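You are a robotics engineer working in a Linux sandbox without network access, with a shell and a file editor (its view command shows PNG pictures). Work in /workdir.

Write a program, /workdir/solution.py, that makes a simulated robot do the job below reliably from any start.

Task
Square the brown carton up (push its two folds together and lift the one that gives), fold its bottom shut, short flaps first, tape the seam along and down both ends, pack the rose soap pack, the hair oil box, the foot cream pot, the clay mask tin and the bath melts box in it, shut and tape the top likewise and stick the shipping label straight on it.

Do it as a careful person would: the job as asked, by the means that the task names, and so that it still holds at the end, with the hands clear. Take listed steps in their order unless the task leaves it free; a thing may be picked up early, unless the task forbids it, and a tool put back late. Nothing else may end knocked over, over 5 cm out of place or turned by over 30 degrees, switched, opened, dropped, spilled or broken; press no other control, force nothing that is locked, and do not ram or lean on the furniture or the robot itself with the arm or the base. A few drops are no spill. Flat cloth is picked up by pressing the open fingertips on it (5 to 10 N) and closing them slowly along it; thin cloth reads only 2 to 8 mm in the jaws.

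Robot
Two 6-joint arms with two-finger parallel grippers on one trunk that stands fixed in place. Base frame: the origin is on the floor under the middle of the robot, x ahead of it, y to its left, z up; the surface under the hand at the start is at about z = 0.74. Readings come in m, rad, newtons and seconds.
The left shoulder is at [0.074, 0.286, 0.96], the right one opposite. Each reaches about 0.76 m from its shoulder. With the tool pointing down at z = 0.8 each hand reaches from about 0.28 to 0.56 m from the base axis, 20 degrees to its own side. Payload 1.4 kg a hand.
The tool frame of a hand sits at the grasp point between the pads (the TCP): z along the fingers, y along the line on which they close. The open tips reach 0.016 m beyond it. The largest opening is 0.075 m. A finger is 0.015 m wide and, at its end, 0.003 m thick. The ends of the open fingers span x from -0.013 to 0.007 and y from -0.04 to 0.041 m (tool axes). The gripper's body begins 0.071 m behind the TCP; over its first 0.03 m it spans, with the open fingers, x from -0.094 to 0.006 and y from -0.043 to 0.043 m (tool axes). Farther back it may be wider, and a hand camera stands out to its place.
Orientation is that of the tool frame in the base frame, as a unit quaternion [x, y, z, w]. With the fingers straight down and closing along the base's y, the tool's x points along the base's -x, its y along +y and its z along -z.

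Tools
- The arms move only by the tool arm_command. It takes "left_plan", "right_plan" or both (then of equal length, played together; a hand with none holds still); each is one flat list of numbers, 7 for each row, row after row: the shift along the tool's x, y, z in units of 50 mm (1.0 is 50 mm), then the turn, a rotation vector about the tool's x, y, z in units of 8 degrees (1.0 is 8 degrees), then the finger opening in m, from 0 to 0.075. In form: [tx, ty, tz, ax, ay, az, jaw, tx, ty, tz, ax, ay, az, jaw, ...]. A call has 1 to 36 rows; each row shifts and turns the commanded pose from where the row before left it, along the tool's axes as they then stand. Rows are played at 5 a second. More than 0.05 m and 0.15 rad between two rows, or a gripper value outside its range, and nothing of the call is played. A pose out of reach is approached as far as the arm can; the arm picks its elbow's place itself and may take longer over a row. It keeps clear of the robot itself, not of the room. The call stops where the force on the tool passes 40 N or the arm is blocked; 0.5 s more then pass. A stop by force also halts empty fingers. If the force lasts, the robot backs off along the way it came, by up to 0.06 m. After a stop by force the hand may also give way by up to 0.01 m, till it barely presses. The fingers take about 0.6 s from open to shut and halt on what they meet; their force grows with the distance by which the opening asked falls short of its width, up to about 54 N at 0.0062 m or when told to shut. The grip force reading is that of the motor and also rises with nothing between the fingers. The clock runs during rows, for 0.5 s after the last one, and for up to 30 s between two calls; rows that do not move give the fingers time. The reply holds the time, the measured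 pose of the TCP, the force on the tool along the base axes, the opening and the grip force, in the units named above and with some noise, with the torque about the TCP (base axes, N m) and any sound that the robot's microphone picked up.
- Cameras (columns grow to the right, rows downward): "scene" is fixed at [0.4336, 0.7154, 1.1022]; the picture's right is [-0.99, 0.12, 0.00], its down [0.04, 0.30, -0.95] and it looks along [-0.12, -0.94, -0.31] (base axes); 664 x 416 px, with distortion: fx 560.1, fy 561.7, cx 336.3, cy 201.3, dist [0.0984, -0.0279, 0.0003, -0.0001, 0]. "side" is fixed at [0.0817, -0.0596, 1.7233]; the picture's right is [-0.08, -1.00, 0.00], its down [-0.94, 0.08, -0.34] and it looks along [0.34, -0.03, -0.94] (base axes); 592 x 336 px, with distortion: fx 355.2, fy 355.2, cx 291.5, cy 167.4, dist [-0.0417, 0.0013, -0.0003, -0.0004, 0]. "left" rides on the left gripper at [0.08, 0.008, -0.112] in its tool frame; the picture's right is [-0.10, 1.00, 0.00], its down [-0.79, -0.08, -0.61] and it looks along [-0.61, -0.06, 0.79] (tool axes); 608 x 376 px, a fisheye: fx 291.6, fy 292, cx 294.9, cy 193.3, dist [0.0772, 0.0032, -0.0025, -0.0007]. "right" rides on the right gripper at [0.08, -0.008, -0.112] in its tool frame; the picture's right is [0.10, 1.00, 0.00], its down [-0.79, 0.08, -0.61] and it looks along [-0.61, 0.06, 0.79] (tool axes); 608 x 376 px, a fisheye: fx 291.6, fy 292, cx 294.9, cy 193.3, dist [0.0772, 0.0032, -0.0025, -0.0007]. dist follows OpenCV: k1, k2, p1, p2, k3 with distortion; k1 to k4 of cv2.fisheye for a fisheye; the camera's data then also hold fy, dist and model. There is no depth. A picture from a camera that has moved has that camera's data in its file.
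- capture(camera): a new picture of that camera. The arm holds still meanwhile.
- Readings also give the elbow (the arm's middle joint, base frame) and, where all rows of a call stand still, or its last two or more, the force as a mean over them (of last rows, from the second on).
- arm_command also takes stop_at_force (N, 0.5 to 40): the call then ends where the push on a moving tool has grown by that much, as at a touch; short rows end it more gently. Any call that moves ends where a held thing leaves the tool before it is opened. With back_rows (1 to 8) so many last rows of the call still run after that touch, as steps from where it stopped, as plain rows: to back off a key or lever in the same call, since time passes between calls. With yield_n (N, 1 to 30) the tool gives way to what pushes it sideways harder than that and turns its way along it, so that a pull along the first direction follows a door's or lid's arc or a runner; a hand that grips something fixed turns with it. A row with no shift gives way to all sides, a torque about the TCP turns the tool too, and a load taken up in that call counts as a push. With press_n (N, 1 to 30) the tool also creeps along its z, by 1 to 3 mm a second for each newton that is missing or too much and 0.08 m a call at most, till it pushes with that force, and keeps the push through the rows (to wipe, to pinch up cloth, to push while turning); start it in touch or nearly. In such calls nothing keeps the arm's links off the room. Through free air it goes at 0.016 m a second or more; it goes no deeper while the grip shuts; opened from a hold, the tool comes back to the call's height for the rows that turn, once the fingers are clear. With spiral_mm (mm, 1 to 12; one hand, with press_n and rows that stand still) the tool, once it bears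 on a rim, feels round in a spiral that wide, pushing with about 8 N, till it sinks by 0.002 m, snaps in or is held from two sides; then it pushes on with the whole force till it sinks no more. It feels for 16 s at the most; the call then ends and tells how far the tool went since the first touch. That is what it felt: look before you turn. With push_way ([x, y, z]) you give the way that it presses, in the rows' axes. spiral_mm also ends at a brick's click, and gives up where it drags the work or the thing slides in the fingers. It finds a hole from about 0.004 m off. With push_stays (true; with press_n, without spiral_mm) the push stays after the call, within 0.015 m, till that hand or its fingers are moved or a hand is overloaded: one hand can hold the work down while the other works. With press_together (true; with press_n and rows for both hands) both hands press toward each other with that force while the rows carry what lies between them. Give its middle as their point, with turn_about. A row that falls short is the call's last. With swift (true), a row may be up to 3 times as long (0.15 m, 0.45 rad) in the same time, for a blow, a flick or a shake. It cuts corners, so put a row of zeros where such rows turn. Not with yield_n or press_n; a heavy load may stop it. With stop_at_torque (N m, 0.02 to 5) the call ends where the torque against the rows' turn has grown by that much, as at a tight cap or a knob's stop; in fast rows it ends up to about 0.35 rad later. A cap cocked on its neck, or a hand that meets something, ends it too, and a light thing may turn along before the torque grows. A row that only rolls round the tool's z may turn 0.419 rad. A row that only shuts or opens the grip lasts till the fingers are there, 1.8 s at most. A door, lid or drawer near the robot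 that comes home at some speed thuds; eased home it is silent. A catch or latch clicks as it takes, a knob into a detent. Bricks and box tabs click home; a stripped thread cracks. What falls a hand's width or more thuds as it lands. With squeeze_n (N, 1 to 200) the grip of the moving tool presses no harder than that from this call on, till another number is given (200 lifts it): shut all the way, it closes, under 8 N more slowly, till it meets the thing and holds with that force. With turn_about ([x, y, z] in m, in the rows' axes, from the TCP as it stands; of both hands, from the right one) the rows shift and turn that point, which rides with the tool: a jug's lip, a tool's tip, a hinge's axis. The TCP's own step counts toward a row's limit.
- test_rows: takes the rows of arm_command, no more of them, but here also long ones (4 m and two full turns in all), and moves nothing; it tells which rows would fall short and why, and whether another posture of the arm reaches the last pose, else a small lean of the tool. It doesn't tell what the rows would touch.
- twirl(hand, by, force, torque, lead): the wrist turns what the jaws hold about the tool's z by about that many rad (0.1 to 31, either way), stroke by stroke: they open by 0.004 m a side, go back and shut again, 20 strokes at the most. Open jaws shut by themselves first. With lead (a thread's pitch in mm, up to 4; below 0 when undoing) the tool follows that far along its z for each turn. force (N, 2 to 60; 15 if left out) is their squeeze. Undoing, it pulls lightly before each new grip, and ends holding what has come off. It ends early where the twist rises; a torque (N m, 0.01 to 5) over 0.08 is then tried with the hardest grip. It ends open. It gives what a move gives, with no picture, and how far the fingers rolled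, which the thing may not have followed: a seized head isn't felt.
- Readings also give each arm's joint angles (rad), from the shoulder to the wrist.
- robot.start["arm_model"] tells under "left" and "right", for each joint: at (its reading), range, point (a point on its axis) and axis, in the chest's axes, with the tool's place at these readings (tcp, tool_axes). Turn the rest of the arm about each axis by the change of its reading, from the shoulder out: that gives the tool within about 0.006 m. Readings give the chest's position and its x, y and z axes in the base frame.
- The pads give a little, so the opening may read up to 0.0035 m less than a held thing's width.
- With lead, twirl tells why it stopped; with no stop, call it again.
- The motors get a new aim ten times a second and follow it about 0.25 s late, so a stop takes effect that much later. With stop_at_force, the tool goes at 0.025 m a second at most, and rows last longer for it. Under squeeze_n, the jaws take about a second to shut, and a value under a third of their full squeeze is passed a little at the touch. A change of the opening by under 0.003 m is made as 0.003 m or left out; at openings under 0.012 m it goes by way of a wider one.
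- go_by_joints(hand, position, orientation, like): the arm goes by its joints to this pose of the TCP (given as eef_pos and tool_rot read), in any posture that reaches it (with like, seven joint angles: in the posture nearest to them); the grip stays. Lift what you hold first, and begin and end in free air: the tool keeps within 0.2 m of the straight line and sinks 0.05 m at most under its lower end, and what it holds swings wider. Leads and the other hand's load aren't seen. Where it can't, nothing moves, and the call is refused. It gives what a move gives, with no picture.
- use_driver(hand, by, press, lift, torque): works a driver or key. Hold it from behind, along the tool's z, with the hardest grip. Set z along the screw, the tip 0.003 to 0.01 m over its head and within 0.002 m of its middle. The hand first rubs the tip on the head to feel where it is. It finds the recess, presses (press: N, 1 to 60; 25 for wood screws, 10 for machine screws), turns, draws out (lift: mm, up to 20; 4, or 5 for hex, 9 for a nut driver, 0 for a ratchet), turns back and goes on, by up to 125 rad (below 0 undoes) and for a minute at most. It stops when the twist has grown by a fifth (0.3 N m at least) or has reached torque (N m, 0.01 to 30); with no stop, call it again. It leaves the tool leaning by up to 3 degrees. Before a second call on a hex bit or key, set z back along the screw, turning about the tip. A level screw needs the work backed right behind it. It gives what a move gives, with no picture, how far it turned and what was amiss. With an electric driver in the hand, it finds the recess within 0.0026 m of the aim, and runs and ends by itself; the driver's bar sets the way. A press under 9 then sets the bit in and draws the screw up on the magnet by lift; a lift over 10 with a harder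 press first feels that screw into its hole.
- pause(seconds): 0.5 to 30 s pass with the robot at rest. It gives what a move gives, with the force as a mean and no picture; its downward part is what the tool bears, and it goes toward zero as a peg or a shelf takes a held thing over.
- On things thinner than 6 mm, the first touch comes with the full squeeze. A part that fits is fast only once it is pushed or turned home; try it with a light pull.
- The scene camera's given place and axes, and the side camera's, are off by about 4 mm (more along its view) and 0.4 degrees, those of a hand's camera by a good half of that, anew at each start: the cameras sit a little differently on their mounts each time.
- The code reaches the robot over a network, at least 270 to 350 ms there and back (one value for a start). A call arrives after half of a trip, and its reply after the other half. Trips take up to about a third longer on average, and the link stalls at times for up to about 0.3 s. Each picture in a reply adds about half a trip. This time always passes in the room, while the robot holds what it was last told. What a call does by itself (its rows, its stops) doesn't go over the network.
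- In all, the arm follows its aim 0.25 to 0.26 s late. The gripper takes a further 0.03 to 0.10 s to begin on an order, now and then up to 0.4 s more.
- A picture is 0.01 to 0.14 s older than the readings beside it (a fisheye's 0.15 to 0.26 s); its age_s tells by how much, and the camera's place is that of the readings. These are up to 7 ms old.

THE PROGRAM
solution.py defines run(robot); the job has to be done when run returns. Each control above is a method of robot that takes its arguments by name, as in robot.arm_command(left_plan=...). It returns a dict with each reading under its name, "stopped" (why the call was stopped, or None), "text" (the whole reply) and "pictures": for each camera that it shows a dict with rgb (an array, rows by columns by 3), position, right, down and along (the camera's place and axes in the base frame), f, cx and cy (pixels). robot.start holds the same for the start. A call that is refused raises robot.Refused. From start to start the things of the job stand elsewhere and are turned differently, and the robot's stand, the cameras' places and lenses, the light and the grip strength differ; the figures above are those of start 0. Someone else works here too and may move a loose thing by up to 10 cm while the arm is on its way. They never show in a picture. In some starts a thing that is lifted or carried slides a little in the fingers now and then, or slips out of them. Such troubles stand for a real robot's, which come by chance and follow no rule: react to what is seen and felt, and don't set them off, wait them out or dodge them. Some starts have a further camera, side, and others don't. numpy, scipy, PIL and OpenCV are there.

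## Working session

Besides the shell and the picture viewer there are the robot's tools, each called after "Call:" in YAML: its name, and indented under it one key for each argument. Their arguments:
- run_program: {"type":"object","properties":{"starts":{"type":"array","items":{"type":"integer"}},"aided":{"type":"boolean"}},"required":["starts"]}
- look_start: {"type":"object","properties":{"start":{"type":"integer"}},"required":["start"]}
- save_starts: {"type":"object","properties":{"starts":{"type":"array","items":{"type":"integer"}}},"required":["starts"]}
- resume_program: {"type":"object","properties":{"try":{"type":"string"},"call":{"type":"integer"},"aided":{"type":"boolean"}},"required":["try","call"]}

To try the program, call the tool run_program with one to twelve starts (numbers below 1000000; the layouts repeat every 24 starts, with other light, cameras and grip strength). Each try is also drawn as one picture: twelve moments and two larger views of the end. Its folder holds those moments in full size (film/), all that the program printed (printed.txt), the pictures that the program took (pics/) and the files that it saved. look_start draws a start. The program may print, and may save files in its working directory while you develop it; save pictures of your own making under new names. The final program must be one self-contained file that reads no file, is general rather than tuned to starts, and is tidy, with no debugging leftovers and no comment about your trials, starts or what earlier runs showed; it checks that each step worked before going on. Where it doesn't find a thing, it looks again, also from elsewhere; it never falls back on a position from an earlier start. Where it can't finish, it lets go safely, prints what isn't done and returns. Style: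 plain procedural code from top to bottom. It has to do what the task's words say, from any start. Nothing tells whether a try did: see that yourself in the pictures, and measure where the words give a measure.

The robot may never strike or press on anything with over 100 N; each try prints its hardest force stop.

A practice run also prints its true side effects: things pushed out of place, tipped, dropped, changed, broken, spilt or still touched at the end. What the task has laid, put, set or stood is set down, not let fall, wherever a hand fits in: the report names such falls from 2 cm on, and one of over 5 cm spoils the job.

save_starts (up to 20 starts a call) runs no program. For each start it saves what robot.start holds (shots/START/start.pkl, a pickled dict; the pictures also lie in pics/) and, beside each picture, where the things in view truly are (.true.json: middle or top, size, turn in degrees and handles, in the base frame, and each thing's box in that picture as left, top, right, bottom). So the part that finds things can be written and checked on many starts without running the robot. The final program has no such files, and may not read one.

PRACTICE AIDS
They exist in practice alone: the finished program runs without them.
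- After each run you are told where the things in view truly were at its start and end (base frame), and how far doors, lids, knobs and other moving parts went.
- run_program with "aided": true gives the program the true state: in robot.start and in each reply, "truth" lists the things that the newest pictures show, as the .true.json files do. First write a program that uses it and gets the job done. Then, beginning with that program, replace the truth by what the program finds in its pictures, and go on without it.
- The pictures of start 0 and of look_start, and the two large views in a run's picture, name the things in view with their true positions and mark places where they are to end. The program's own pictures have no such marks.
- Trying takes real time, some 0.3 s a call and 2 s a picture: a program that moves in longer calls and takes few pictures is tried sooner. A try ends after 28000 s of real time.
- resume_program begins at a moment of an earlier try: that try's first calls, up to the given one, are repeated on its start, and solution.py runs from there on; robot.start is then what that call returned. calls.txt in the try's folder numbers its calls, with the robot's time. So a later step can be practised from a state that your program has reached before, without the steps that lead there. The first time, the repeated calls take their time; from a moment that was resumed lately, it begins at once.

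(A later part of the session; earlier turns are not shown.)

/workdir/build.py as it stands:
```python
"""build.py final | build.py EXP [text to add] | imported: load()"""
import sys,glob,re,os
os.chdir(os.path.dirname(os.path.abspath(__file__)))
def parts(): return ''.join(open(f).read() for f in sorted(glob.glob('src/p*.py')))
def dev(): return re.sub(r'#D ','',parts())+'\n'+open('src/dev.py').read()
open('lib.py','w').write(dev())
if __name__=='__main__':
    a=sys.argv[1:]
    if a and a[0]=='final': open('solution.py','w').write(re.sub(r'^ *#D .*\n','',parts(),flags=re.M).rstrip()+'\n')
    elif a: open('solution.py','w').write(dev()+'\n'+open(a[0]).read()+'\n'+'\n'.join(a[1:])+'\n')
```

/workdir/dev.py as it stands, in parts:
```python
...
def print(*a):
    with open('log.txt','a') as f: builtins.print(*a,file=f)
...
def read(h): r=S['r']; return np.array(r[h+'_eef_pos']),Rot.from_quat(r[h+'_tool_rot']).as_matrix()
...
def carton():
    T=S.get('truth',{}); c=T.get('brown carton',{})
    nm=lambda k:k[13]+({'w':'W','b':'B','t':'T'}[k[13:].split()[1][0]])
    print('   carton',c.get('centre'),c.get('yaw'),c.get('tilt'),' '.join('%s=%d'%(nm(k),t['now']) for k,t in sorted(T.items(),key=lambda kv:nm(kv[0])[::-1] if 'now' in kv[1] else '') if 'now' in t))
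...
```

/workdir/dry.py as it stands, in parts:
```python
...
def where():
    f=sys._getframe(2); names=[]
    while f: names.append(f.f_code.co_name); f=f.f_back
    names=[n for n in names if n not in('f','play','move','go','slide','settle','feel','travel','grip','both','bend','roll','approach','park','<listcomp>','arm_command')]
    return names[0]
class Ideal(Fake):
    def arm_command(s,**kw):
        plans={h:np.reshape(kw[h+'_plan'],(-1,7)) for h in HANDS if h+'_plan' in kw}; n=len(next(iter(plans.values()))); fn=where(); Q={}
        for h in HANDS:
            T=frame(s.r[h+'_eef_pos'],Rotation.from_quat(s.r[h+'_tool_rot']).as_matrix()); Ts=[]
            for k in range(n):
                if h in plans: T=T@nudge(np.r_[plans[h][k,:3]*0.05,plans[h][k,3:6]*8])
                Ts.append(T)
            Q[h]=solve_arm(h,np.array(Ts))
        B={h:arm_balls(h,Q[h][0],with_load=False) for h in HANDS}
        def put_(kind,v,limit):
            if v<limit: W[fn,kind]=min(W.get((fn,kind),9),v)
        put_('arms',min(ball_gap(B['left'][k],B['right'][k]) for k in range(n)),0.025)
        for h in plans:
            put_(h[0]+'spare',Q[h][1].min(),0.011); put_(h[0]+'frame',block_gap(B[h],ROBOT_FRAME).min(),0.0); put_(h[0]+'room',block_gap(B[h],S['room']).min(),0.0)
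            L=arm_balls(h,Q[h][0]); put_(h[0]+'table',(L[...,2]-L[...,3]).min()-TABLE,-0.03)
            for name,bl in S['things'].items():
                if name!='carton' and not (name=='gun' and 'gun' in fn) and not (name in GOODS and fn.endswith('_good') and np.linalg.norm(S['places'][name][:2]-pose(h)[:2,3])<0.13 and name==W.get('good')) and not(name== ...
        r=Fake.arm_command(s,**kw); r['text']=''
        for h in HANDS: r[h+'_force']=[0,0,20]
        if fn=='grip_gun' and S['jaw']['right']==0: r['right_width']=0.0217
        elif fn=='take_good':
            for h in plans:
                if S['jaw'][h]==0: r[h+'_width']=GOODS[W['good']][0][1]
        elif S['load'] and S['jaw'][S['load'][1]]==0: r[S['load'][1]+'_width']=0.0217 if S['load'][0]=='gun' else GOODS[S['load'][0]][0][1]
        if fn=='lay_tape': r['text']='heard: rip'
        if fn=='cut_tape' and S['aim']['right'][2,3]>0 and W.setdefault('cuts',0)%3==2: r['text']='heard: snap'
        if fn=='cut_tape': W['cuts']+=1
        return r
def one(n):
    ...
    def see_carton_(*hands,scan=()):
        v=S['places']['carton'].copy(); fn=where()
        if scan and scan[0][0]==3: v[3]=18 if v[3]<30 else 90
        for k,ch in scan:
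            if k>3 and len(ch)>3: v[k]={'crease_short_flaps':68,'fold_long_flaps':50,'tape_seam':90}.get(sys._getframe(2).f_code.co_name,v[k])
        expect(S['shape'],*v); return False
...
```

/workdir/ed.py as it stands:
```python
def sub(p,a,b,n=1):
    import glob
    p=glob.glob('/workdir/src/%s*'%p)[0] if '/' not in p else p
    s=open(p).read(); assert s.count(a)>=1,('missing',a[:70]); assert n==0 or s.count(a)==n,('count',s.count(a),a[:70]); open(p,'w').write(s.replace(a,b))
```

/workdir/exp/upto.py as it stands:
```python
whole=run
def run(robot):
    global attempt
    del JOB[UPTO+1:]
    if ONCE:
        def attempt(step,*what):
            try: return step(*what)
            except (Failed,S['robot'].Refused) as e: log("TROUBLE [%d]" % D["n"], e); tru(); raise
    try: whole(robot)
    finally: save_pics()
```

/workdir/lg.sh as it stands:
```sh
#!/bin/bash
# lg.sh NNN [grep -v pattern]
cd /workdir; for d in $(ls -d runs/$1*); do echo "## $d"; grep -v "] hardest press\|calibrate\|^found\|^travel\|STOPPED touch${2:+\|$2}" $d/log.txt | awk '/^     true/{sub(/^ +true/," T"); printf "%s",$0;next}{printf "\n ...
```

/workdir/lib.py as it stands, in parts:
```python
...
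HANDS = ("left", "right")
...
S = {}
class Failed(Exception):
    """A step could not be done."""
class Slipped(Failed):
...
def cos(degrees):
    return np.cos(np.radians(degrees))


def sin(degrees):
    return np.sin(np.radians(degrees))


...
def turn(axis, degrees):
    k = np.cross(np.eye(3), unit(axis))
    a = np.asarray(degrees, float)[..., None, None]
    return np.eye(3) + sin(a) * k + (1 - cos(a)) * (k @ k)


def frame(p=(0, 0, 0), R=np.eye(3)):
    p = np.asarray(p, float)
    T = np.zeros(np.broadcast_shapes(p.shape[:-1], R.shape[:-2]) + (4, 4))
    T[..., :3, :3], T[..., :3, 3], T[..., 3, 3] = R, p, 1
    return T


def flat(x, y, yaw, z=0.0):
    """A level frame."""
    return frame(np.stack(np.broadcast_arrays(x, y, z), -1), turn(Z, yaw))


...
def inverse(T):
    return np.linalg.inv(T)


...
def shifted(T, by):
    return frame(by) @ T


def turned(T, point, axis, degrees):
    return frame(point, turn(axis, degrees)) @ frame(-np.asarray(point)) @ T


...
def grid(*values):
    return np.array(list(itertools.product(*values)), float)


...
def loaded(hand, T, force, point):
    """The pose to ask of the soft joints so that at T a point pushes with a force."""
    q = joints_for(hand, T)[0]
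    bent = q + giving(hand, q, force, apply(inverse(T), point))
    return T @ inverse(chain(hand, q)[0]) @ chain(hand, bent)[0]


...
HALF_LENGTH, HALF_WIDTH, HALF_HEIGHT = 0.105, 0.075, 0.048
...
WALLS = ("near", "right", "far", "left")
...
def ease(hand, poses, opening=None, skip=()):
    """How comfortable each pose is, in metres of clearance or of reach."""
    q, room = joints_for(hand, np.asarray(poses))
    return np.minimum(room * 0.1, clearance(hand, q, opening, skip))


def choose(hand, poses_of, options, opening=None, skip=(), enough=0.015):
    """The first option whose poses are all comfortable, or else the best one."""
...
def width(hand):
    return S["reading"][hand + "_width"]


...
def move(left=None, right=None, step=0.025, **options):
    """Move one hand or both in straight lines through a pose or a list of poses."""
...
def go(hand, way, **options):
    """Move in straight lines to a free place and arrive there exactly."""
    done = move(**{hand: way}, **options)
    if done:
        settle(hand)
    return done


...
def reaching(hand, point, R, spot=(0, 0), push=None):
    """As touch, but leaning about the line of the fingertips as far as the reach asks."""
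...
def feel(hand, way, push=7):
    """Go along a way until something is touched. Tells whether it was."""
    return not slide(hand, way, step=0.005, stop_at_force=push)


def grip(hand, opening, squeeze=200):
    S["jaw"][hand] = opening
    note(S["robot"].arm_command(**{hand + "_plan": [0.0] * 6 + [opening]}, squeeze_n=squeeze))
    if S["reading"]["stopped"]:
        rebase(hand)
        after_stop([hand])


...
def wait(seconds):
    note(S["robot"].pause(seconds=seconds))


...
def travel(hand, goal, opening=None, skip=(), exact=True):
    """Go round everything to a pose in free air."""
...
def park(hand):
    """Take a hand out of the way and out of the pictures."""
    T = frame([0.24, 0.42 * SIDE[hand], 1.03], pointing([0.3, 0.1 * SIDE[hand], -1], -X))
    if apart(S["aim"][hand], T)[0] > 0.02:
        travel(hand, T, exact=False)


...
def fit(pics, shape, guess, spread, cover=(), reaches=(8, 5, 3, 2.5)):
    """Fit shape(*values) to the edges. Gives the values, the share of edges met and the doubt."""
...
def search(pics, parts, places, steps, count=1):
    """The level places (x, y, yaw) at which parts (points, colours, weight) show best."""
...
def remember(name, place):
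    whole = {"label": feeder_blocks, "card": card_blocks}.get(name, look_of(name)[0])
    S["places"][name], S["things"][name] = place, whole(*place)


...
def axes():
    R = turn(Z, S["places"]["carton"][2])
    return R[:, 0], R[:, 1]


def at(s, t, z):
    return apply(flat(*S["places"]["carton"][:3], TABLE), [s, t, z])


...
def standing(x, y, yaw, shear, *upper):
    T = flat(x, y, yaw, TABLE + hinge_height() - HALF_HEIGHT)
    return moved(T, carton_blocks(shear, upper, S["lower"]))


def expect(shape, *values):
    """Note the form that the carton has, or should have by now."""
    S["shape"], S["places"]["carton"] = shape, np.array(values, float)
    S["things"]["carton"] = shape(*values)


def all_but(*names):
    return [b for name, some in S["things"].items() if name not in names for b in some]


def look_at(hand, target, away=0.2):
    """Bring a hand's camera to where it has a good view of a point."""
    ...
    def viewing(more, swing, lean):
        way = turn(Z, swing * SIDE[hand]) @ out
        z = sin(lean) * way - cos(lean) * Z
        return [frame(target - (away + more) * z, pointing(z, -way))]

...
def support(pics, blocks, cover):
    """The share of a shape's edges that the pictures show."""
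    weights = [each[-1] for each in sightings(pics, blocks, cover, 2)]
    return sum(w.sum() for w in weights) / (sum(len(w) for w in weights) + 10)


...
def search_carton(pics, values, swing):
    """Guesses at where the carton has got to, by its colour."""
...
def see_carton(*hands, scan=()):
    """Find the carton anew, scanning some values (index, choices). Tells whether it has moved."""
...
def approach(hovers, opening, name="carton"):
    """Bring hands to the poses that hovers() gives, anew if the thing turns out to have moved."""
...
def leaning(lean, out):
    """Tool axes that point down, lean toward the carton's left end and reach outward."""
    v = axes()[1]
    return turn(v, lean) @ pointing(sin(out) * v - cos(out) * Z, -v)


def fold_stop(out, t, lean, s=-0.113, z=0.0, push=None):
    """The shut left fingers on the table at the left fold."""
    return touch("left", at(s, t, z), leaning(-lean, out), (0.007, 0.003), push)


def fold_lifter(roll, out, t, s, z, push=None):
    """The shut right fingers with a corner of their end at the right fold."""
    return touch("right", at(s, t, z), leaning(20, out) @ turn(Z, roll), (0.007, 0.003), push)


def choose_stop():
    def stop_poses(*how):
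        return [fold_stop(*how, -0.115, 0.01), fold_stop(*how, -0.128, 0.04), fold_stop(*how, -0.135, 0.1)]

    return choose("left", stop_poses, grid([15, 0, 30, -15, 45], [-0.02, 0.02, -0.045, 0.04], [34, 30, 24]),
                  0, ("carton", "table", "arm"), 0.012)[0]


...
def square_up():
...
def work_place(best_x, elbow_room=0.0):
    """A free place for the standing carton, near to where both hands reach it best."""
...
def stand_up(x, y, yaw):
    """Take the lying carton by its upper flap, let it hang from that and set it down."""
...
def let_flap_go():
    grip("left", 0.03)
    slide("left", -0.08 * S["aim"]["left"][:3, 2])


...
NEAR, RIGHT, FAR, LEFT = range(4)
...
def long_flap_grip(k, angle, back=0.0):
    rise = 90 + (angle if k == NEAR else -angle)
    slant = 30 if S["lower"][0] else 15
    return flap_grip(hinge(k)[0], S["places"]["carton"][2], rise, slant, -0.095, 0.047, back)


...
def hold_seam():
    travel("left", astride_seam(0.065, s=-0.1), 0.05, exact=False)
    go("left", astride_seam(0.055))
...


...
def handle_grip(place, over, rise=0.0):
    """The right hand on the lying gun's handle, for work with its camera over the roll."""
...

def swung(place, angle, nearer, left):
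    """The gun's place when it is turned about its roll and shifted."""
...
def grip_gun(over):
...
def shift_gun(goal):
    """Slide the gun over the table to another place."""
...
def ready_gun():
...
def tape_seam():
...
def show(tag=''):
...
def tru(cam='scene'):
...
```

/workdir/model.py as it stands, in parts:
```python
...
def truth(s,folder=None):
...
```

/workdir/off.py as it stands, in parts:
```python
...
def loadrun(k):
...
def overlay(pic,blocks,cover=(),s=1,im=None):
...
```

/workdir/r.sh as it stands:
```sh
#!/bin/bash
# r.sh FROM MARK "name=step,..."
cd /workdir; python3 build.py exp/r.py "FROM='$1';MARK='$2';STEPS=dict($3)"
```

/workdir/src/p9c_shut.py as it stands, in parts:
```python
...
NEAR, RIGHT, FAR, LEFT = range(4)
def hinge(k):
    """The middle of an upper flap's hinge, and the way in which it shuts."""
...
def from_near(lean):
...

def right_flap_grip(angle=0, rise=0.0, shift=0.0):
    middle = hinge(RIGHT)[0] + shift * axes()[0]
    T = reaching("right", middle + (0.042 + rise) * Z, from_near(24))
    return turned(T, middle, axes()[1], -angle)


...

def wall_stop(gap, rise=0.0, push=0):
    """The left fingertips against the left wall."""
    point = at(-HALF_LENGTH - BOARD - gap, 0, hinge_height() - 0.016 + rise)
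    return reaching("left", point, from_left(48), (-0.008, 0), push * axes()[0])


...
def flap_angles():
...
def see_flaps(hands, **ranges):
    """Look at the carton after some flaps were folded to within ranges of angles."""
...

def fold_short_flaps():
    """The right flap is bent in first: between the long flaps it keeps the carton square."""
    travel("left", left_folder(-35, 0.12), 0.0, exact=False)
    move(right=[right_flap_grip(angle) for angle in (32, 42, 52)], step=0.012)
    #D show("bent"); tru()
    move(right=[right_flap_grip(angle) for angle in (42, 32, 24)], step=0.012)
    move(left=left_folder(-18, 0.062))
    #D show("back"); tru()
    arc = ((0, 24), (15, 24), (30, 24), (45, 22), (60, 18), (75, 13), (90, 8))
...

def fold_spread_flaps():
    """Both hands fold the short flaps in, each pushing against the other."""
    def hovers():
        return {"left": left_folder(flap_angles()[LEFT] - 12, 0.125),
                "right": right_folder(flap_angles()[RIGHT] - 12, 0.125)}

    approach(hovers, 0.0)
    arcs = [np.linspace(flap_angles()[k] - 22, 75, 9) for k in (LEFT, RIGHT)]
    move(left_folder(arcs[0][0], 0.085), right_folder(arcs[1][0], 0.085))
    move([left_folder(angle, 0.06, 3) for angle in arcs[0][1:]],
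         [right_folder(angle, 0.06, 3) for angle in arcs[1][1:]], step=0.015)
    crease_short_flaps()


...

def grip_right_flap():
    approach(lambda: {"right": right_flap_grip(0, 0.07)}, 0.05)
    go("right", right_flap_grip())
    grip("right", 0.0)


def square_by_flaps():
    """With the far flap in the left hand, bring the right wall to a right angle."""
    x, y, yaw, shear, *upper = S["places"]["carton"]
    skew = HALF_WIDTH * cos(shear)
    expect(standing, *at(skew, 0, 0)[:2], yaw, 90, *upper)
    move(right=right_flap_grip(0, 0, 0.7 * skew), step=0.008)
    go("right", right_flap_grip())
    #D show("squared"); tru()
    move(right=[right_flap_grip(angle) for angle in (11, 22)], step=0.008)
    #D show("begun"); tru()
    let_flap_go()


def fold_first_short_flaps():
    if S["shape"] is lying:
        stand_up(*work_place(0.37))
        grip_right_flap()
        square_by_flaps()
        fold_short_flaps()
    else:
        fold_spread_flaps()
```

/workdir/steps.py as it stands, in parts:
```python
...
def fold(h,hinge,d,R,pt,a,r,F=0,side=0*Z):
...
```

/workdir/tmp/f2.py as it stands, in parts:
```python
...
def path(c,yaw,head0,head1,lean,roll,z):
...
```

```bash
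cd /workdir; cp src/p9c_shut.py tmp/p9c_old.py; cat > tmp/e1.py <<'E'
import re
p='src/p9c_shut.py'; s=open(p).read()
def cut(name,new=''):
    global s
    m=re.search(r'^def %s\(.*?(?=^def |\Z)'%name,s,flags=re.S|re.M); assert m,name
    s=s[:m.start()]+new+s[m.end():]
cut('right_flap_grip','''def short_flap_grip(k, angle, rise=0.0, shift=0.0):
    """The right fingers on the top of a short flap that is folded by an angle."""
    middle = hinge(k)[0] + shift * axes()[0]
    T = reaching("right", middle + (0.042 + rise) * Z, from_near(26))
    return turned(T, middle, axes()[1], angle if k == LEFT else -angle)


''')
cut('wall_stop'); cut('fold_short_flaps')
cut('grip_right_flap','''def grip_short_flap(k):
    approach(lambda: {"right": short_flap_grip(k, flap_angles()[k], 0.07)}, 0.05)
    go("right", short_flap_grip(k, flap_angles()[k]))
    grip("right", 0.0)


def bend_short_flap(k, first):
    """Bend the gripped flap in. A push on an unbent flap would fold the carton flat again."""
    move(right=[short_flap_grip(k, angle) for angle in np.linspace(first, 56, 5)[1:]], step=0.012)
    #D show("bent"); tru()
    wait(3)
    move(right=[short_flap_grip(k, angle) for angle in (44, 32)], step=0.012)
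    grip("right", 0.03)
    move(right=short_flap_grip(k, 28, 0.07))
    see_flaps(("right",), **{WALLS[k]: (3, 43)})


''')
cut('square_by_flaps','''def square_by_flaps():
    """With the far flap in the left hand, bring the right wall to a right angle."""
    x, y, yaw, shear, *upper = S["places"]["carton"]
    skew = HALF_WIDTH * cos(shear)
    expect(standing, *at(skew, 0, 0)[:2], yaw, 90, *upper)
    move(right=short_flap_grip(RIGHT, 0, 0, 0.7 * skew), step=0.008)
    go("right", short_flap_grip(RIGHT, 0))
    move(right=[short_flap_grip(RIGHT, angle) for angle in (11, 22)], step=0.008)
    #D show("begun"); tru()
    let_flap_go()
    park("left")


''')
cut('fold_first_short_flaps','''def fold_first_short_flaps():
    if S["shape"] is lying:
        stand_up(*work_place(0.37))
        grip_short_flap(RIGHT)
        square_by_flaps()
        bend_short_flap(RIGHT, 22)
    for k in (RIGHT, LEFT):
        if flap_angles()[k] < 15:
            grip_short_flap(k)
            bend_short_flap(k, flap_angles()[k])
    fold_short_flaps()


''')
s=s.replace('fold_spread_flaps','fold_short_flaps'); open(p,'w').write(s)
p='src/p9z_job.py'; s=open(p).read().replace('fold_spread_flaps','fold_short_flaps'); open(p,'w').write(s)
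E
python3 tmp/e1.py; cat > ed2.py <<'E'
import re,glob
def cut(prefix,name,new=''):
    """replace a whole function"""
    p=glob.glob('/workdir/src/%s*'%prefix)[0]; s=open(p).read()
    m=re.search(r'^def %s\(.*?(?=^def |^# ---|^[A-Z_]+ = |^# [A-Z]|\Z)'%name,s,flags=re.S|re.M); assert m,name
    open(p,'w').write(s[:m.start()]+(new.strip('\n')+'\n\n\n' if new else '')+s[m.end():])
E
cat ed2.py >> ed.py; rm ed2.py
sed -i "s/v\[k\]={'crease_short_flaps':68,/v[k]={'bend_short_flap':27,'crease_short_flaps':68,/" dry.py
python3 build.py && OMP_NUM_THREADS=1 python3 dry.py 6 23 && ./r.sh 089 2 "a=fold_first_short_flaps"
```

```text
6 t=1011  | fold_short_flaps arms9; crease_short_flaps arms14; grip_gun rspare8; let_gun_go rroom-3; take_good rspare8; pack_good rspare10; lay_tape lspare11; lay_label arms24
23 t=1091  | crack_open l:mask-7; lean_over l:mask-5; stand_up lspare0; fold_short_flaps arms19; fold_far_flap rspare10; lay_label arms23
```

Call:
resume_program:
  try: "089_start6"
  call: 114
  aided: true

```text
start 6: the program ran to its end; ended at 416 s after 80 calls; force stops 0; side effects: none; picture: runs/094_start6/film.png
truly, at the start (base frame, m): brown carton middle [0.525, -0.155, 0.742], turned -90.0 degrees; rose soap pack middle [0.443, 0.167, 0.754], turned 77.0 degrees; brown carton inside top [0.483, -0.155, 0.818], turned -90.0 degrees; hair oil box middle [0.535, 0.183, 0.757], turned 78.0 degrees; foot cream pot middle [0.4, -0.02, 0.759], turned -7.0 degrees; clay mask tin middle [0.543, 0.063, 0.754], turned 20.0 degrees; bath melts box middle [0.421, 0.079, 0.758], turned 4.0 degrees; shipping label middle [0.64, 0.115, 0.815], turned -90.0 degrees; purple face cloth middle [0.452, 0.385, 0.768], its own corners [[0.475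, 0.497, 0.743], [0.511, 0.38, 0.745], [0.418, 0.271, 0.743], [0.516, 0.402, 0.786]], 21% lying open; brown carton left bottom flap middle [0.443, -0.125, 0.748], turned to 0.0 degrees (shut 90.0, open 0.0); brown carton front bottom flap middle [0.439, -0.155, 0.742], turned to 0.0 degrees (shut 90.0, open 0.0); brown carton back bottom flap middle [0.439, -0.305, 0.751], turned to 0.0 degrees (shut 90.0, open 0.0); brown carton left wall middle [0.525, -0.125, 0.748], turned to 2.0 degrees (shut 90.0, open 0.0); brown carton right bottom flap middle [0.443, -0.335, 0.744], turned to -0.0 degrees (shut 90.0, open 0.0); brown carton back wall middle [0.525, -0.305, 0.751], turned to 178.0 degrees (shut 90.0, open 0.0); brown carton left top flap middle [0.607, -0.125, 0.748], turned to 0.0 degrees (shut 90.0, open 0.0)
truly, at the end (base frame, m): brown carton middle [0.392, -0.229, 0.864], turned -48.0 degrees; rose soap pack middle [0.443, 0.167, 0.754], turned 77.0 degrees; brown carton inside top [0.45, -0.178, 0.906], turned -48.0 degrees; hair oil box middle [0.535, 0.183, 0.757], turned 78.0 degrees; foot cream pot middle [0.397, -0.007, 0.759], turned -5.0 degrees; clay mask tin middle [0.543, 0.063, 0.754], turned 20.0 degrees; bath melts box middle [0.421, 0.079, 0.758], turned 4.0 degrees; shipping label middle [0.64, 0.115, 0.815], turned -90.0 degrees; brown carton right bottom flap middle [0.499, -0.231, 0.918], turned to 75.4 degrees (shut 90.0, open 0.0); brown carton front bottom flap middle [0.392, -0.229, 0.95], turned to -1.1 degrees (shut 90.0, open 0.0); brown carton left bottom flap middle [0.404, -0.129, 0.916], turned to 78.2 degrees (shut 90.0, open 0.0); brown carton back bottom flap middle [0.513, -0.128, 0.95], turned to -5.6 degrees (shut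 90.0, open 0.0); brown carton left wall middle [0.38, -0.1, 0.864], turned to 87.8 degrees (shut 90.0, open 0.0); brown carton right wall middle [0.523, -0.259, 0.864], turned to 87.8 degrees (shut 90.0, open 0.0); brown carton back wall middle [0.511, -0.131, 0.864], turned to 92.2 degrees (shut 90.0, open 0.0); brown carton left top flap middle [0.38, -0.1, 0.782], turned to -0.0 degrees (shut 90.0, open 0.0)
truly, parts that move: brown carton left bottom flap turns from 90 (shut) to 0 (open) degrees: 0 at the start, 0 to 130.3 on the way, 78.2 at the end; brown carton front bottom flap turns from 90 (shut) to 0 (open) degrees: 0 at the start, -1.2 to 0.1 on the way, -1.1 at the end; brown carton back bottom flap turns from 90 (shut) to 0 (open) degrees: 0 at the start, -16.4 to 0 on the way, -5.6 at the end; brown carton left wall turns from 90 (shut) to 0 (open) degrees: 2 at the start, 2 to 90.9 on the way, 87.8 at the end; brown carton right bottom flap turns from 90 (shut) to 0 (open) degrees: -0 at the start, -0.7 to 125.8 on the way, 75.4 at the end; brown carton back wall turns from 90 (shut) to 0 (open) degrees: 178 at the start, 89.1 to 178 on the way, 92.2 at the end; brown carton left top flap turns from 90 (shut) to 0 (open) degrees: 0 at the start, 0 to 0 on the way, -0 at the end; brown carton right wall turns from 90 (shut) to 0 (open) degrees: 90.3 at the start, 86.3 to 90.9 on the way, 87.8 at the end
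```

```bash
cd /workdir; N=18 ./lg.sh 094
```

```text
## runs/094_start6
 seen [ 0.53 -0.169 -89.63 90.459] 0.75 err 1 -2 yaw 0.4 sh 90
 [124] STOPPED stopped in row 2 (left hand): the held thing left the tool; the commanded pose is now the measured o
[126] pinch t=312 | l 437 -128 923 F 0 -2 -1 w3.5 | r 244 -420 1030 F 0 0 1 w0.0 T [0.519, -0.165, 0.747] -90.0 tilt 5 sh 89 bB=-16
part 1
[128] hanging t=317 | l 504 -84 1035 F -6 4 -3 w3.2 | r 244 -420 1030 F 0 0 1 w0.0 T [0.381, -0.222, 0.968] -52.0 tilt 103 sh 89 bB=-6
[131] down t=320 | l 483 -102 966 F 3 -3 2 w3.2 | r 244 -420 1030 F 0 1 0 w0.0 T [0.372, -0.22, 0.864] -54.0 tilt 90 sh 86 bB=-3
 seen [ 0.442 -0.177 -55.463 88.159 -2.651 -0.624 -1.794 -1.049] 0.68 err 5 2 yaw -1.5 sh 86 bB=-3
 seen [ 0.438 -0.179 -53.929 86.795 0.677 -1.069 -5.28 -0.394] 0.78 err 1 0 yaw 0.1 sh 86 bB=-2
[148] begun t=339 | l 484 -101 966 F 1 0 0 w3.2 | r 486 -254 961 F 4 0 2 w2.6 T [0.375, -0.225, 0.864] -55.0 tilt 90 sh 89 bB=-2 rB=21
[153] bent t=350 | l 236 418 1032 F 1 0 1 w30.2 | r 469 -235 940 F 1 1 4 w2.6 T [0.372, -0.225, 0.864] -55.0 tilt 90 sh 90 bB=-2 rB=55
 seen [ 0.436 -0.186 -53.716 88.113 4.816 28.005 -8.547 -0.359] 0.69 err 1 -1 yaw 0.3 sh 88 bB=-2 rB=29
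 seen [ 0.436 -0.185 -53.664 88.923 -0.344 29.496 -5.798 0.852] 0.74 err 1 1 yaw 0.3 sh 88 bB=-2 rB=29
[170] bent t=373 | l 235 418 1032 F 0 0 0 w30.2 | r 399 -141 941 F -4 1 1 w2.6 T [0.381, -0.231, 0.864] -51.0 tilt 90 sh 86 bB=-2 lB=54 rB=29
 seen [ 0.441 -0.179 -48.636 85.038 -0.968 29.723 -6.261 42.056] 0.70 err 2 0 yaw 0.4 sh 86 bB=-2 lB=29 rB=29
 seen [ 0.441 -0.179 -48.694 84.953 -0.766 28.148 -5.589 40.478] 0.62 err 2 0 yaw 0.3 sh 86 bB=-2 lB=29 rB=29
[187] deep t=400 | l 395 -122 897 F 3 -5 3 w0.0 | r 501 -212 906 F -1 4 6 w0.0 T [0.387, -0.22, 0.864] -51.0 tilt 90 sh 87 bB=-12 lB=130 rB=121
 seen [ 0.452 -0.18 -48.633 87.874 -3.03 74.67 -9.081 10.808] 0.52 err 1 0 yaw -0.6 sh 87 bB=-5 lB=78 rB=75
FAILED the short flaps are not folded
```

```bash
cd /workdir; cat > tmp/t2.py <<'E'
import sys; sys.path.insert(0,'/workdir')
from off import *
P,n=loadrun('094_start6')
print([p['tag'] for p in P])
pics=P[-3:]; v=S['places']['carton']; S['lower']=(0,)*4
t=v.copy(); t[7]=78
ims=[overlay(p,standing(*t),all_but('carton')) for p in pics]
ims=[cv2.resize(i,(608,376)) for i in ims]
cv2.imwrite('tmp/a.png',np.vstack([np.hstack(ims[:2]),np.hstack([ims[2],0*ims[2]])]))
for a in range(-3,95,8):
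    t[7]=a; print(a,'%.3f'%support(pics,standing(*t),all_but('carton')),['%.2f'%support([p],standing(*t),all_but('carton')) for p in pics])
E
OMP_NUM_THREADS=1 python3 tmp/t2.py
```

```text
['117 scene', '118 side', '119 left', '133 scene', '134 side', '135 left', '137 scene', '138 side', '139 right', '159 scene', '160 side', '161 right', '163 scene', '164 side', '165 right', '176 scene', '177 side', '178 right', '181 scene', '182 side', '183 left', '184 right', '191 scene', '192 side', '193 left', '194 right']
-3 0.682 ['0.63', '0.68', '0.63']
5 0.680 ['0.64', '0.67', '0.63']
13 0.689 ['0.65', '0.67', '0.64']
21 0.694 ['0.61', '0.68', '0.66']
29 0.682 ['0.61', '0.68', '0.63']
37 0.686 ['0.61', '0.68', '0.64']
45 0.709 ['0.63', '0.69', '0.69']
53 0.723 ['0.63', '0.68', '0.72']
61 0.737 ['0.64', '0.69', '0.74']
69 0.777 ['0.72', '0.73', '0.76']
77 0.819 ['0.72', '0.72', '0.87']
85 0.775 ['0.72', '0.64', '0.85']
93 0.755 ['0.72', '0.62', '0.83']
```

View /workdir/tmp/a.png

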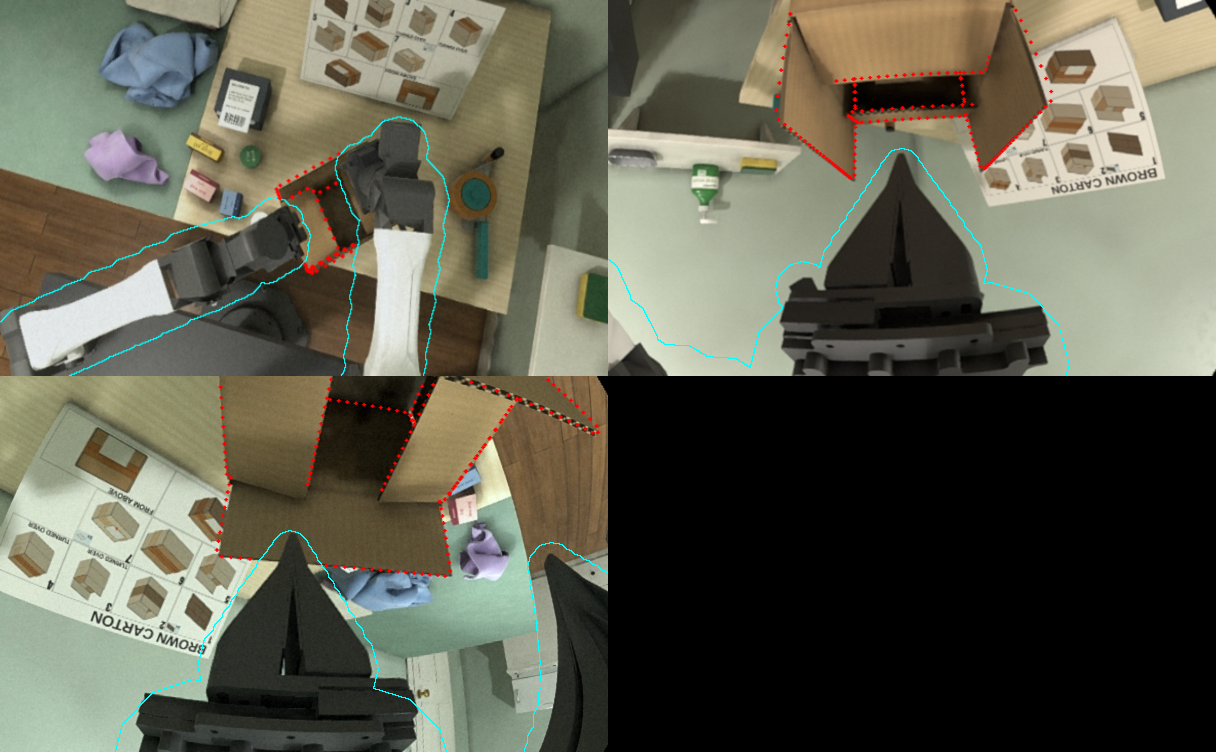

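```bash
cd /workdir; cat > tmp/e1.py <<'E'
from ed import sub,cut
cut('p8_','fit_carton','''
def fit_carton(pics, values, scan):
    spread, cover = [0.015, 0.015, 5, 6, 8, 8, 8, 8][:len(values)], all_but("carton")
    for _ in range(2 if scan else 1):
        for k, choices in scan:
            tries = [np.where(np.arange(len(values)) == k, choice, values) for choice in choices]
            values = max(tries, key=lambda v: support(pics, S["shape"](*v), cover))
        values, share, _ = fit(pics, S["shape"], values, spread, cover, (18, 12, 8, 5, 3, 2.5))
    return values, share
''')
sub('p8_','''def search_carton(pics, values, swing):''','''def search_carton(pics, values, span, swing):''')
sub('p8_','np.arange(-0.12, 0.13, 0.03)','np.arange(-span, span + 0.01, 0.03)')
sub('p8_','''        values = before.copy()
        for k, choices in scan:
            tries = [np.where(np.arange(len(values)) == k, choice, values) for choice in choices]
            values = max(tries, key=lambda v: support(pics, S["shape"](*v), all_but("carton")))
        values, share = fit_carton(pics, values)
''','''        values, share = fit_carton(pics, before, scan)
''')
sub('p8_','''        if share < 0.45:
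            others = [fit_carton(pics, guess) for guess in search_carton(pics, values, 30 + 30 * attempt)]
            values, share = max([(values, share)] + others, key=lambda each: each[1])
''','''        if share < 0.5:
            guesses = search_carton(pics, before, 0.12 + 0.03 * attempt, 30 + 30 * attempt)
            fits = sorted((fit_carton(pics, guess, ()) for guess in guesses), key=lambda each: -each[1])
            values, share = max([(values, share)] + [fit_carton(pics, v, scan) for v, _ in fits[:2]],
                                key=lambda each: each[1])
''')
sub('p8_','(0.45, 0.4, 0.33)','(0.47, 0.44, 0.4)')
sub('p8_','''    how, _ = choose(hand, viewing, grid([0, 0.06, 0.12], [0, -25, 25], [35, 20, 50, 5]), enough=0.02)
    travel(hand, viewing(*how)[0], exact=False)
''','''    how, room = choose(hand, viewing, grid([0, 0.06, 0.12], [0, -25, 25, 50], [35, 20, 50, 5]), enough=0.02)
    if room > 0.006:
        travel(hand, viewing(*how)[0], exact=False)
''')
# lean_over
sub('p9a_','def choose_stop():','def choose_stop(leans):')
sub('p9a_','[34, 30, 24]),','leans),')
sub('p9a_','''    def lifter_poses(*way):
        return [fold_lifter(*way, s, z) for s, z in ((0.26, 0.01), (0.26, 0.08), (0.18, 0.13))]

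    def hovers():
        how["left"] = choose_stop()
        how["right"] = choose("right", lifter_poses, grid([0, 35], [20, 35, 5], [-0.01, -0.035, 0.02]),
                              0, ("carton", "table", "arm"), 0.008)[0]
''','''    def hovers():
        how.update(left=choose_stop([34, 30, 24]), right=choose_lifter()[0])
''')
sub('p9a_','''def crack_open(level):''','''def choose_lifter():
    def lifter_poses(*how):
        return [fold_lifter(*how, s, z) for s, z in ((0.262, 0.01), (0.26, 0.08), (0.18, 0.13))]

    return choose("right", lifter_poses, grid([0, 35], [20, 35, 5], [-0.01, -0.035, 0.02]),
                  0, ("carton", "table", "arm"), 0.008)


def make_way_for_lifter():
    """Slide the tape gun aside if it lies too close to the right fold."""
    place, best, goal = S["places"]["gun"], choose_lifter()[1], None
    for nearer, right in grid([0, 0.04], [0.025, 0.045]):
        remember("gun", swung(place, 0, nearer, -right))
        if best < 0.003 and ease("right", handle_grip(S["places"]["gun"], False), 0.04, ("gun", "table")) > 0:
            score = choose_lifter()[1]
            if score > best + 0.003:
                best, goal = score, S["places"]["gun"]
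    remember("gun", place)
    if goal is not None:
        shift_gun(goal)


def crack_open(level):''')
cut('p9a_','on_corner','''
def on_corner(roll, out, t, shear, gap=0.0, push=0, down=0, lean=None):
    """The shut right fingers with their side on the upper right corner of the lying carton."""
    roll = np.interp(shear, [30, 60], [roll, 0])
    lean = lean or np.interp(shear, [20, 60, 100, 107, 134], [15, -10, -23, -36, -40])
    R = leaning(lean, out) @ turn(Z, roll)
    corner = at(0.108 + 0.1535 * cos(shear) + gap, t, 0.004 + 0.1535 * sin(shear))
    T = frame(corner - R @ [0.007 * sin(roll), 0.01, -0.012], R)
    return loaded("right", T, -push * axes()[0] - down * Z, corner)
''')
cut('p9a_','lean_over','''
def lean_over():
    """Lean the opened carton well past square, so that it springs back to square."""
    how = {}

    def corner_poses(*way):
        first = S["places"]["carton"][3]
        return [on_corner(*way, first, 0.012), *[on_corner(*way, shear) for shear in (45, 60, 107, 135)]]

    def hovers():
        how["left"] = choose_stop([36, 32])
        how["right"] = choose("right", corner_poses, grid([0, 35], [15, 30, 0], [-0.005, -0.03, 0.02]),
                              0, ("carton", "arm"), 0.008)[0]
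        return {"right": shifted(on_corner(*how["right"], S["places"]["carton"][3], 0.012), 0.06 * Z)}

    approach(hovers, 0.0)
    L, R, first = how["left"], how["right"], S["places"]["carton"][3]
    travel("left", fold_stop(*L, -0.122, 0.06), 0.0, exact=False)
    go("left", fold_stop(*L, -0.117, 0.006))
    feel("left", -0.012 * Z)
    move(right=[on_corner(*R, first, 0.012), on_corner(*R, first, 0.003)])
    arc = [on_corner(*R, shear, -0.007, push, down) for shear, push, down in
           ((first, 1, 0), (30, 2, 0), (45, 3, 0), (60, 3, 1), (75, 3, 2), (88, 3, 2), (99, 3, 3))
           if shear >= min(first, 80)]
    move([fold_stop(*L, -0.112, push=-3 * Z)] * len(arc), arc, step=0.015)
    #D show("99"); tru()
    move(right=[on_corner(*R, 99, -0.007, 3, down, -36) for down in (4, 11)], step=0.008)
    #D show("pressed"); tru()
    move(left=[fold_stop(*L, -0.126, 0.006), fold_stop(*L, -0.135, 0.05), fold_stop(*L, -0.16, 0.12)],
         step=0.015)
    #D show("left off"); tru()
    expect(lying, *S["places"]["carton"][:3], 100)
    park("left")
    move(right=[on_corner(*R, shear, -0.007, push, down) for shear, push, down in
                ((107, 2, 9), (120, 1, 7), (133, 0, 5))], step=0.012)
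    #D show("deep"); tru()
    wait(15)
    move(right=[on_corner(*R, 120), on_corner(*R, 107), shifted(on_corner(*R, 90, 0.01, lean=-30), 0.02 * Z),
                shifted(on_corner(*R, 85, 0.01), 0.1 * Z)], step=0.015)
    expect(lying, *S["places"]["carton"][:3], 88)
    look_at("left", at(-0.03, -0.05, 0.08), 0.22)
    see_carton(*HANDS, scan=[(3, range(2, 112, 5))])
''')
sub('p9a_','''def square_up():
''','''def square_up():
    if S["shape"] is flat_carton:
        make_way_for_lifter()
''')
# gun's own place
sub('p9d_','''def grip_gun(over):
    for _ in range(3):
        before = S["places"]["gun"]
        approach(lambda: {"right": handle_grip(S["places"]["gun"], over, 0.09)}, 0.06, "gun")
        if np.linalg.norm((S["places"]["gun"] - before)[:2]) > 0.025:
            S["gun's own place"] = S["gun's own place"] + S["places"]["gun"] - before
''','''def grip_gun(over):
    for _ in range(3):
        approach(lambda: {"right": handle_grip(S["places"]["gun"], over, 0.09)}, 0.06, "gun")
''')
sub('p9d_','''    S.setdefault("gun's own place", S["places"]["gun"])
''','')
sub('p9d_','''def shift_gun(goal):
    """Slide the gun over the table to another place."""
    grip_gun(False)
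''','''def shift_gun(goal):
    """Slide the gun over the table to another place."""
    S.setdefault("gun's own place", S["places"]["gun"])
    grip_gun(False)
''')
sub('p9d_','''    grip_gun(True)
''','''    grip_gun(True)
    S.setdefault("gun's own place", S["places"]["gun"])
''')
sub('p8_','''                remember(name, place)
                return np.linalg.norm((place - before)[:2]) > 0.015
''','''                remember(name, place)
                distance = np.linalg.norm((place - before)[:2])
                if name == "gun" and distance > 0.025 and "gun's own place" in S:
                    S["gun's own place"] = S["gun's own place"] + place - before
                return distance > 0.015
''')
sub('p9z_','''    for hand in HANDS:
        park(hand)


def look_carton_over''','''    for hand in HANDS:
        park(hand)


def look_carton_over''')
# bring back
sub('p9c_','''def fold_far_flap():
    """The left hand folds the far flap, while the right one keeps the short flaps down."""
    travel("left", long_flap_grip(FAR, flap_angles()[FAR], 0.07), 0.04, exact=False)
    go("left", long_flap_grip(FAR, flap_angles()[FAR]))
    grip("left", 0.0)
''','''def grip_long_flap(k):
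    for _ in range(3):
        approach(lambda: {"left": long_flap_grip(k, flap_angles()[k], 0.07)}, 0.04)
        go("left", long_flap_grip(k, flap_angles()[k]))
        grip("left", 0.0)
        if width("left") > 0.0012:
            return
        let_flap_go()
    raise Failed("a long flap cannot be gripped")


def bring_back():
    """Draw the standing carton back to its work place, if it has got away from there."""
    if S["shape"] is standing and flap_angles()[FAR] < 65 and astray():
        park("right")
        grip_long_flap(FAR)
        values = S["places"]["carton"]
        go("left", flat(*S["work place"]) @ inverse(flat(*values[:3])) @ S["aim"]["left"], step=0.012)
        expect(standing, *S["work place"], *values[3:])
        let_flap_go()
        see_carton("left")


def fold_far_flap():
    """The left hand folds the far flap, while the right one keeps the short flaps down."""
    grip_long_flap(FAR)
''')
sub('p9c_','''    see_flaps(("left",), far=(90, 90), left=(90, 90), right=(90, 90))
    travel("left", long_flap_grip(NEAR, flap_angles()[NEAR], 0.07), 0.04, exact=False)
    go("left", long_flap_grip(NEAR, flap_angles()[NEAR]))
    grip("left", 0.0)
''','''    see_flaps(("left",), far=(90, 90), left=(90, 90), right=(90, 90))
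    grip_long_flap(NEAR)
''')
sub('p9f_','''        travel("left", long_flap_grip(FAR, flap_angles()[FAR], 0.07), 0.04, exact=False)
        go("left", long_flap_grip(FAR, flap_angles()[FAR]))
        grip("left", 0.0)
''','''        grip_long_flap(FAR)
''')
sub('p9b_','''def stand_up(x, y, yaw):
    """Take the lying carton by its upper flap, let it hang from that and set it down."""
    how = []
''','''def astray():
    return np.linalg.norm((S["places"]["carton"][:3] - S["work place"]) * [1, 1, 0.004]) > 0.04


def stand_up(x, y, yaw):
    """Take the lying carton by its upper flap, let it hang from that and set it down."""
    S["work place"], how = np.array([x, y, yaw]), []
''')
sub('p9z_','''        try:
            return step(*what)
''','''        try:
            if step is not clear_hands:
                bring_back()
            return step(*what)
''')
sub('p9d_','''    hold_seam()
    ready_gun()
''','''    hold_seam()
    if astray() and np.linalg.norm(S["places"]["carton"][:2] - before) > 0.02:
        raise Failed("the carton has been moved")
    ready_gun()
''')
sub('p9d_','''def tape_seam():
''','''def tape_seam():
    before = S["places"]["carton"][:2]
''')
E
python3 tmp/e1.py; python3 - <<'E'
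import re
s=open('/workdir/dry.py').read()
s=s.replace("        elif fn=='take_good':","        elif fn in('grip_long_flap','grip_short_flap','stand_up'):\n            for h in plans:\n                if S['jaw'][h]==0: r[h+'_width']=0.003\n        elif fn=='take_good':")
open('/workdir/dry.py','w').write(s)
s=open('/workdir/exp/upto.py').read().replace("try: return step(*what)","try: bring_back(); return step(*what)"); open('/workdir/exp/upto.py','w').write(s)
E
python3 build.py && OMP_NUM_THREADS=1 python3 dry.py 7 20 16 5
cat > tmp/t3.py <<'E'
import sys; sys.path.insert(0,'/workdir')
from off import *
for k in ('089_start9','089_start21'):
    P,n=loadrun(k); print(k,len(P),[p['tag'] for p in P][20:34]); print({k:v.round(3).tolist() for k,v in S['places'].items()},S['edge']); T=model.truth(n); print(T['foot cream pot']['centre'])
E
OMP_NUM_THREADS=1 python3 tmp/t3.py; grep -h "^found" runs/089_start{9,21}/log.txt
```

```text
7 t=1039  | crack_open l:cream-4; fold_short_flaps arms8; crease_short_flaps arms14; take_good rspare8; lay_label arms24
20 t=1052  | fold_short_flaps arms9; crease_short_flaps arms14; let_gun_go rroom-1; take_good rspare4; pack_good rspare5; lay_tape arms24
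16 t=1009  | fold_short_flaps arms8; crease_short_flaps arms13; take_good rspare6; pack_good rspare11; lay_tape arms23; lay_label arms24
5 t=962  | crack_open l:mask-2; lean_over l:mask-4; fold_short_flaps arms9; crease_short_flaps arms14; take_good l:label-1; lay_label arms24
089_start9 64 ['45 right', '47 right', '50 left', '53 left', '56 right', '59 left', '62 right', '65 left', '68 right', '71 left', '74 right', '77 scene', '78 side', '79 right']
{'carton': [0.473, -0.156, -89.905], 'card': [0.726, -0.219, -0.094], 'gun': [0.655, -0.549, 11.424], 'label': [0.59, 0.117, 0.016], 'rose soap pack': [0.382, 0.201, 109.17], 'hair oil box': [0.634, 0.008, 153.199], 'foot cream pot': [0.75, -0.19, 0.0], 'clay mask tin': [0.464, 0.036, -0.0], 'bath melts box': [0.539, 0.005, 181.185]} 0.29200000000000015
[0.357, 0.051, 0.759]
089_start21 53 ['45 right', '47 right', '50 left', '53 left', '56 right', '59 left', '62 right', '65 left', '68 right', '71 scene', '72 side', '73 right', '75 left', '78 right']
{'carton': [0.425, -0.055, -89.761], 'card': [0.676, -0.119, 0.198], 'gun': [0.605, -0.449, 10.76], 'label': [0.539, 0.216, 0.003], 'rose soap pack': [0.282, 0.247, 88.017], 'hair oil box': [0.37, 0.326, 178.61], 'foot cream pot': [0.701, -0.307, 0.0], 'clay mask tin': [0.375, 0.124, 0.0], 'bath melts box': [0.612, 0.041, 18.099]} 0.24800000000000014
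[0.379, 0.224, 0.759]
found carton [  0.473  -0.156 -89.9  ] 0.73 
found card [ 0.726 -0.219 -0.094] 0.63 
found gun [ 0.655 -0.549 11.424] 0.72 
found label [0.59  0.117 0.016] 0.87 err 0 2 yaw 0.0
found rose soap pack [  0.382   0.201 109.17 ] 0.70 err -1 3 yaw -0.8
found hair oil box [  0.634   0.008 153.199] 0.79 err 0 2 yaw 0.2
found foot cream pot [ 0.749 -0.048 -0.   ] 0.27 err 392 -99 yaw -30.0
found foot cream pot [ 0.746 -0.047 -0.   ] 0.22 err 389 -98 yaw -30.0
found foot cream pot [ 0.75  -0.216  0.   ] 0.24 err 393 -267 yaw -30.0
found foot cream pot [ 0.75  -0.216  0.   ] 0.24 err 393 -267 yaw -30.0
found clay mask tin [ 0.464  0.036 -0.   ] 0.64 err -1 1 yaw 15.0
found bath melts box [  0.539   0.005 181.185] 0.83 err 0 1 yaw 0.2
found carton [  0.424  -0.055 -89.812] 0.64 
found card [ 0.676 -0.119  0.198] 0.61 
found gun [ 0.605 -0.449 10.76 ] 0.69 err 146 -23 yaw 0.8
found label [0.539 0.216 0.003] 0.83 err -1 1 yaw 0.0
found rose soap pack [ 0.282  0.247 88.017] 0.54 err 0 3 yaw -1.0
found hair oil box [  0.37    0.326 178.61 ] 0.44 err -1 3 yaw -3.4
found foot cream pot [ 0.7   -0.307  0.   ] 0.37 err 321 -531 yaw -26.0
found foot cream pot [ 0.7   -0.306  0.   ] 0.33 err 321 -530 yaw -26.0
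found foot cream pot [ 0.701 -0.307  0.   ] 0.39 err 322 -531 yaw -26.0
found clay mask tin [0.375 0.124 0.   ] 0.65 err 0 1 yaw -2.0
found bath melts box [ 0.612  0.041 18.099] 0.75 err 1 1 yaw 0.1
```

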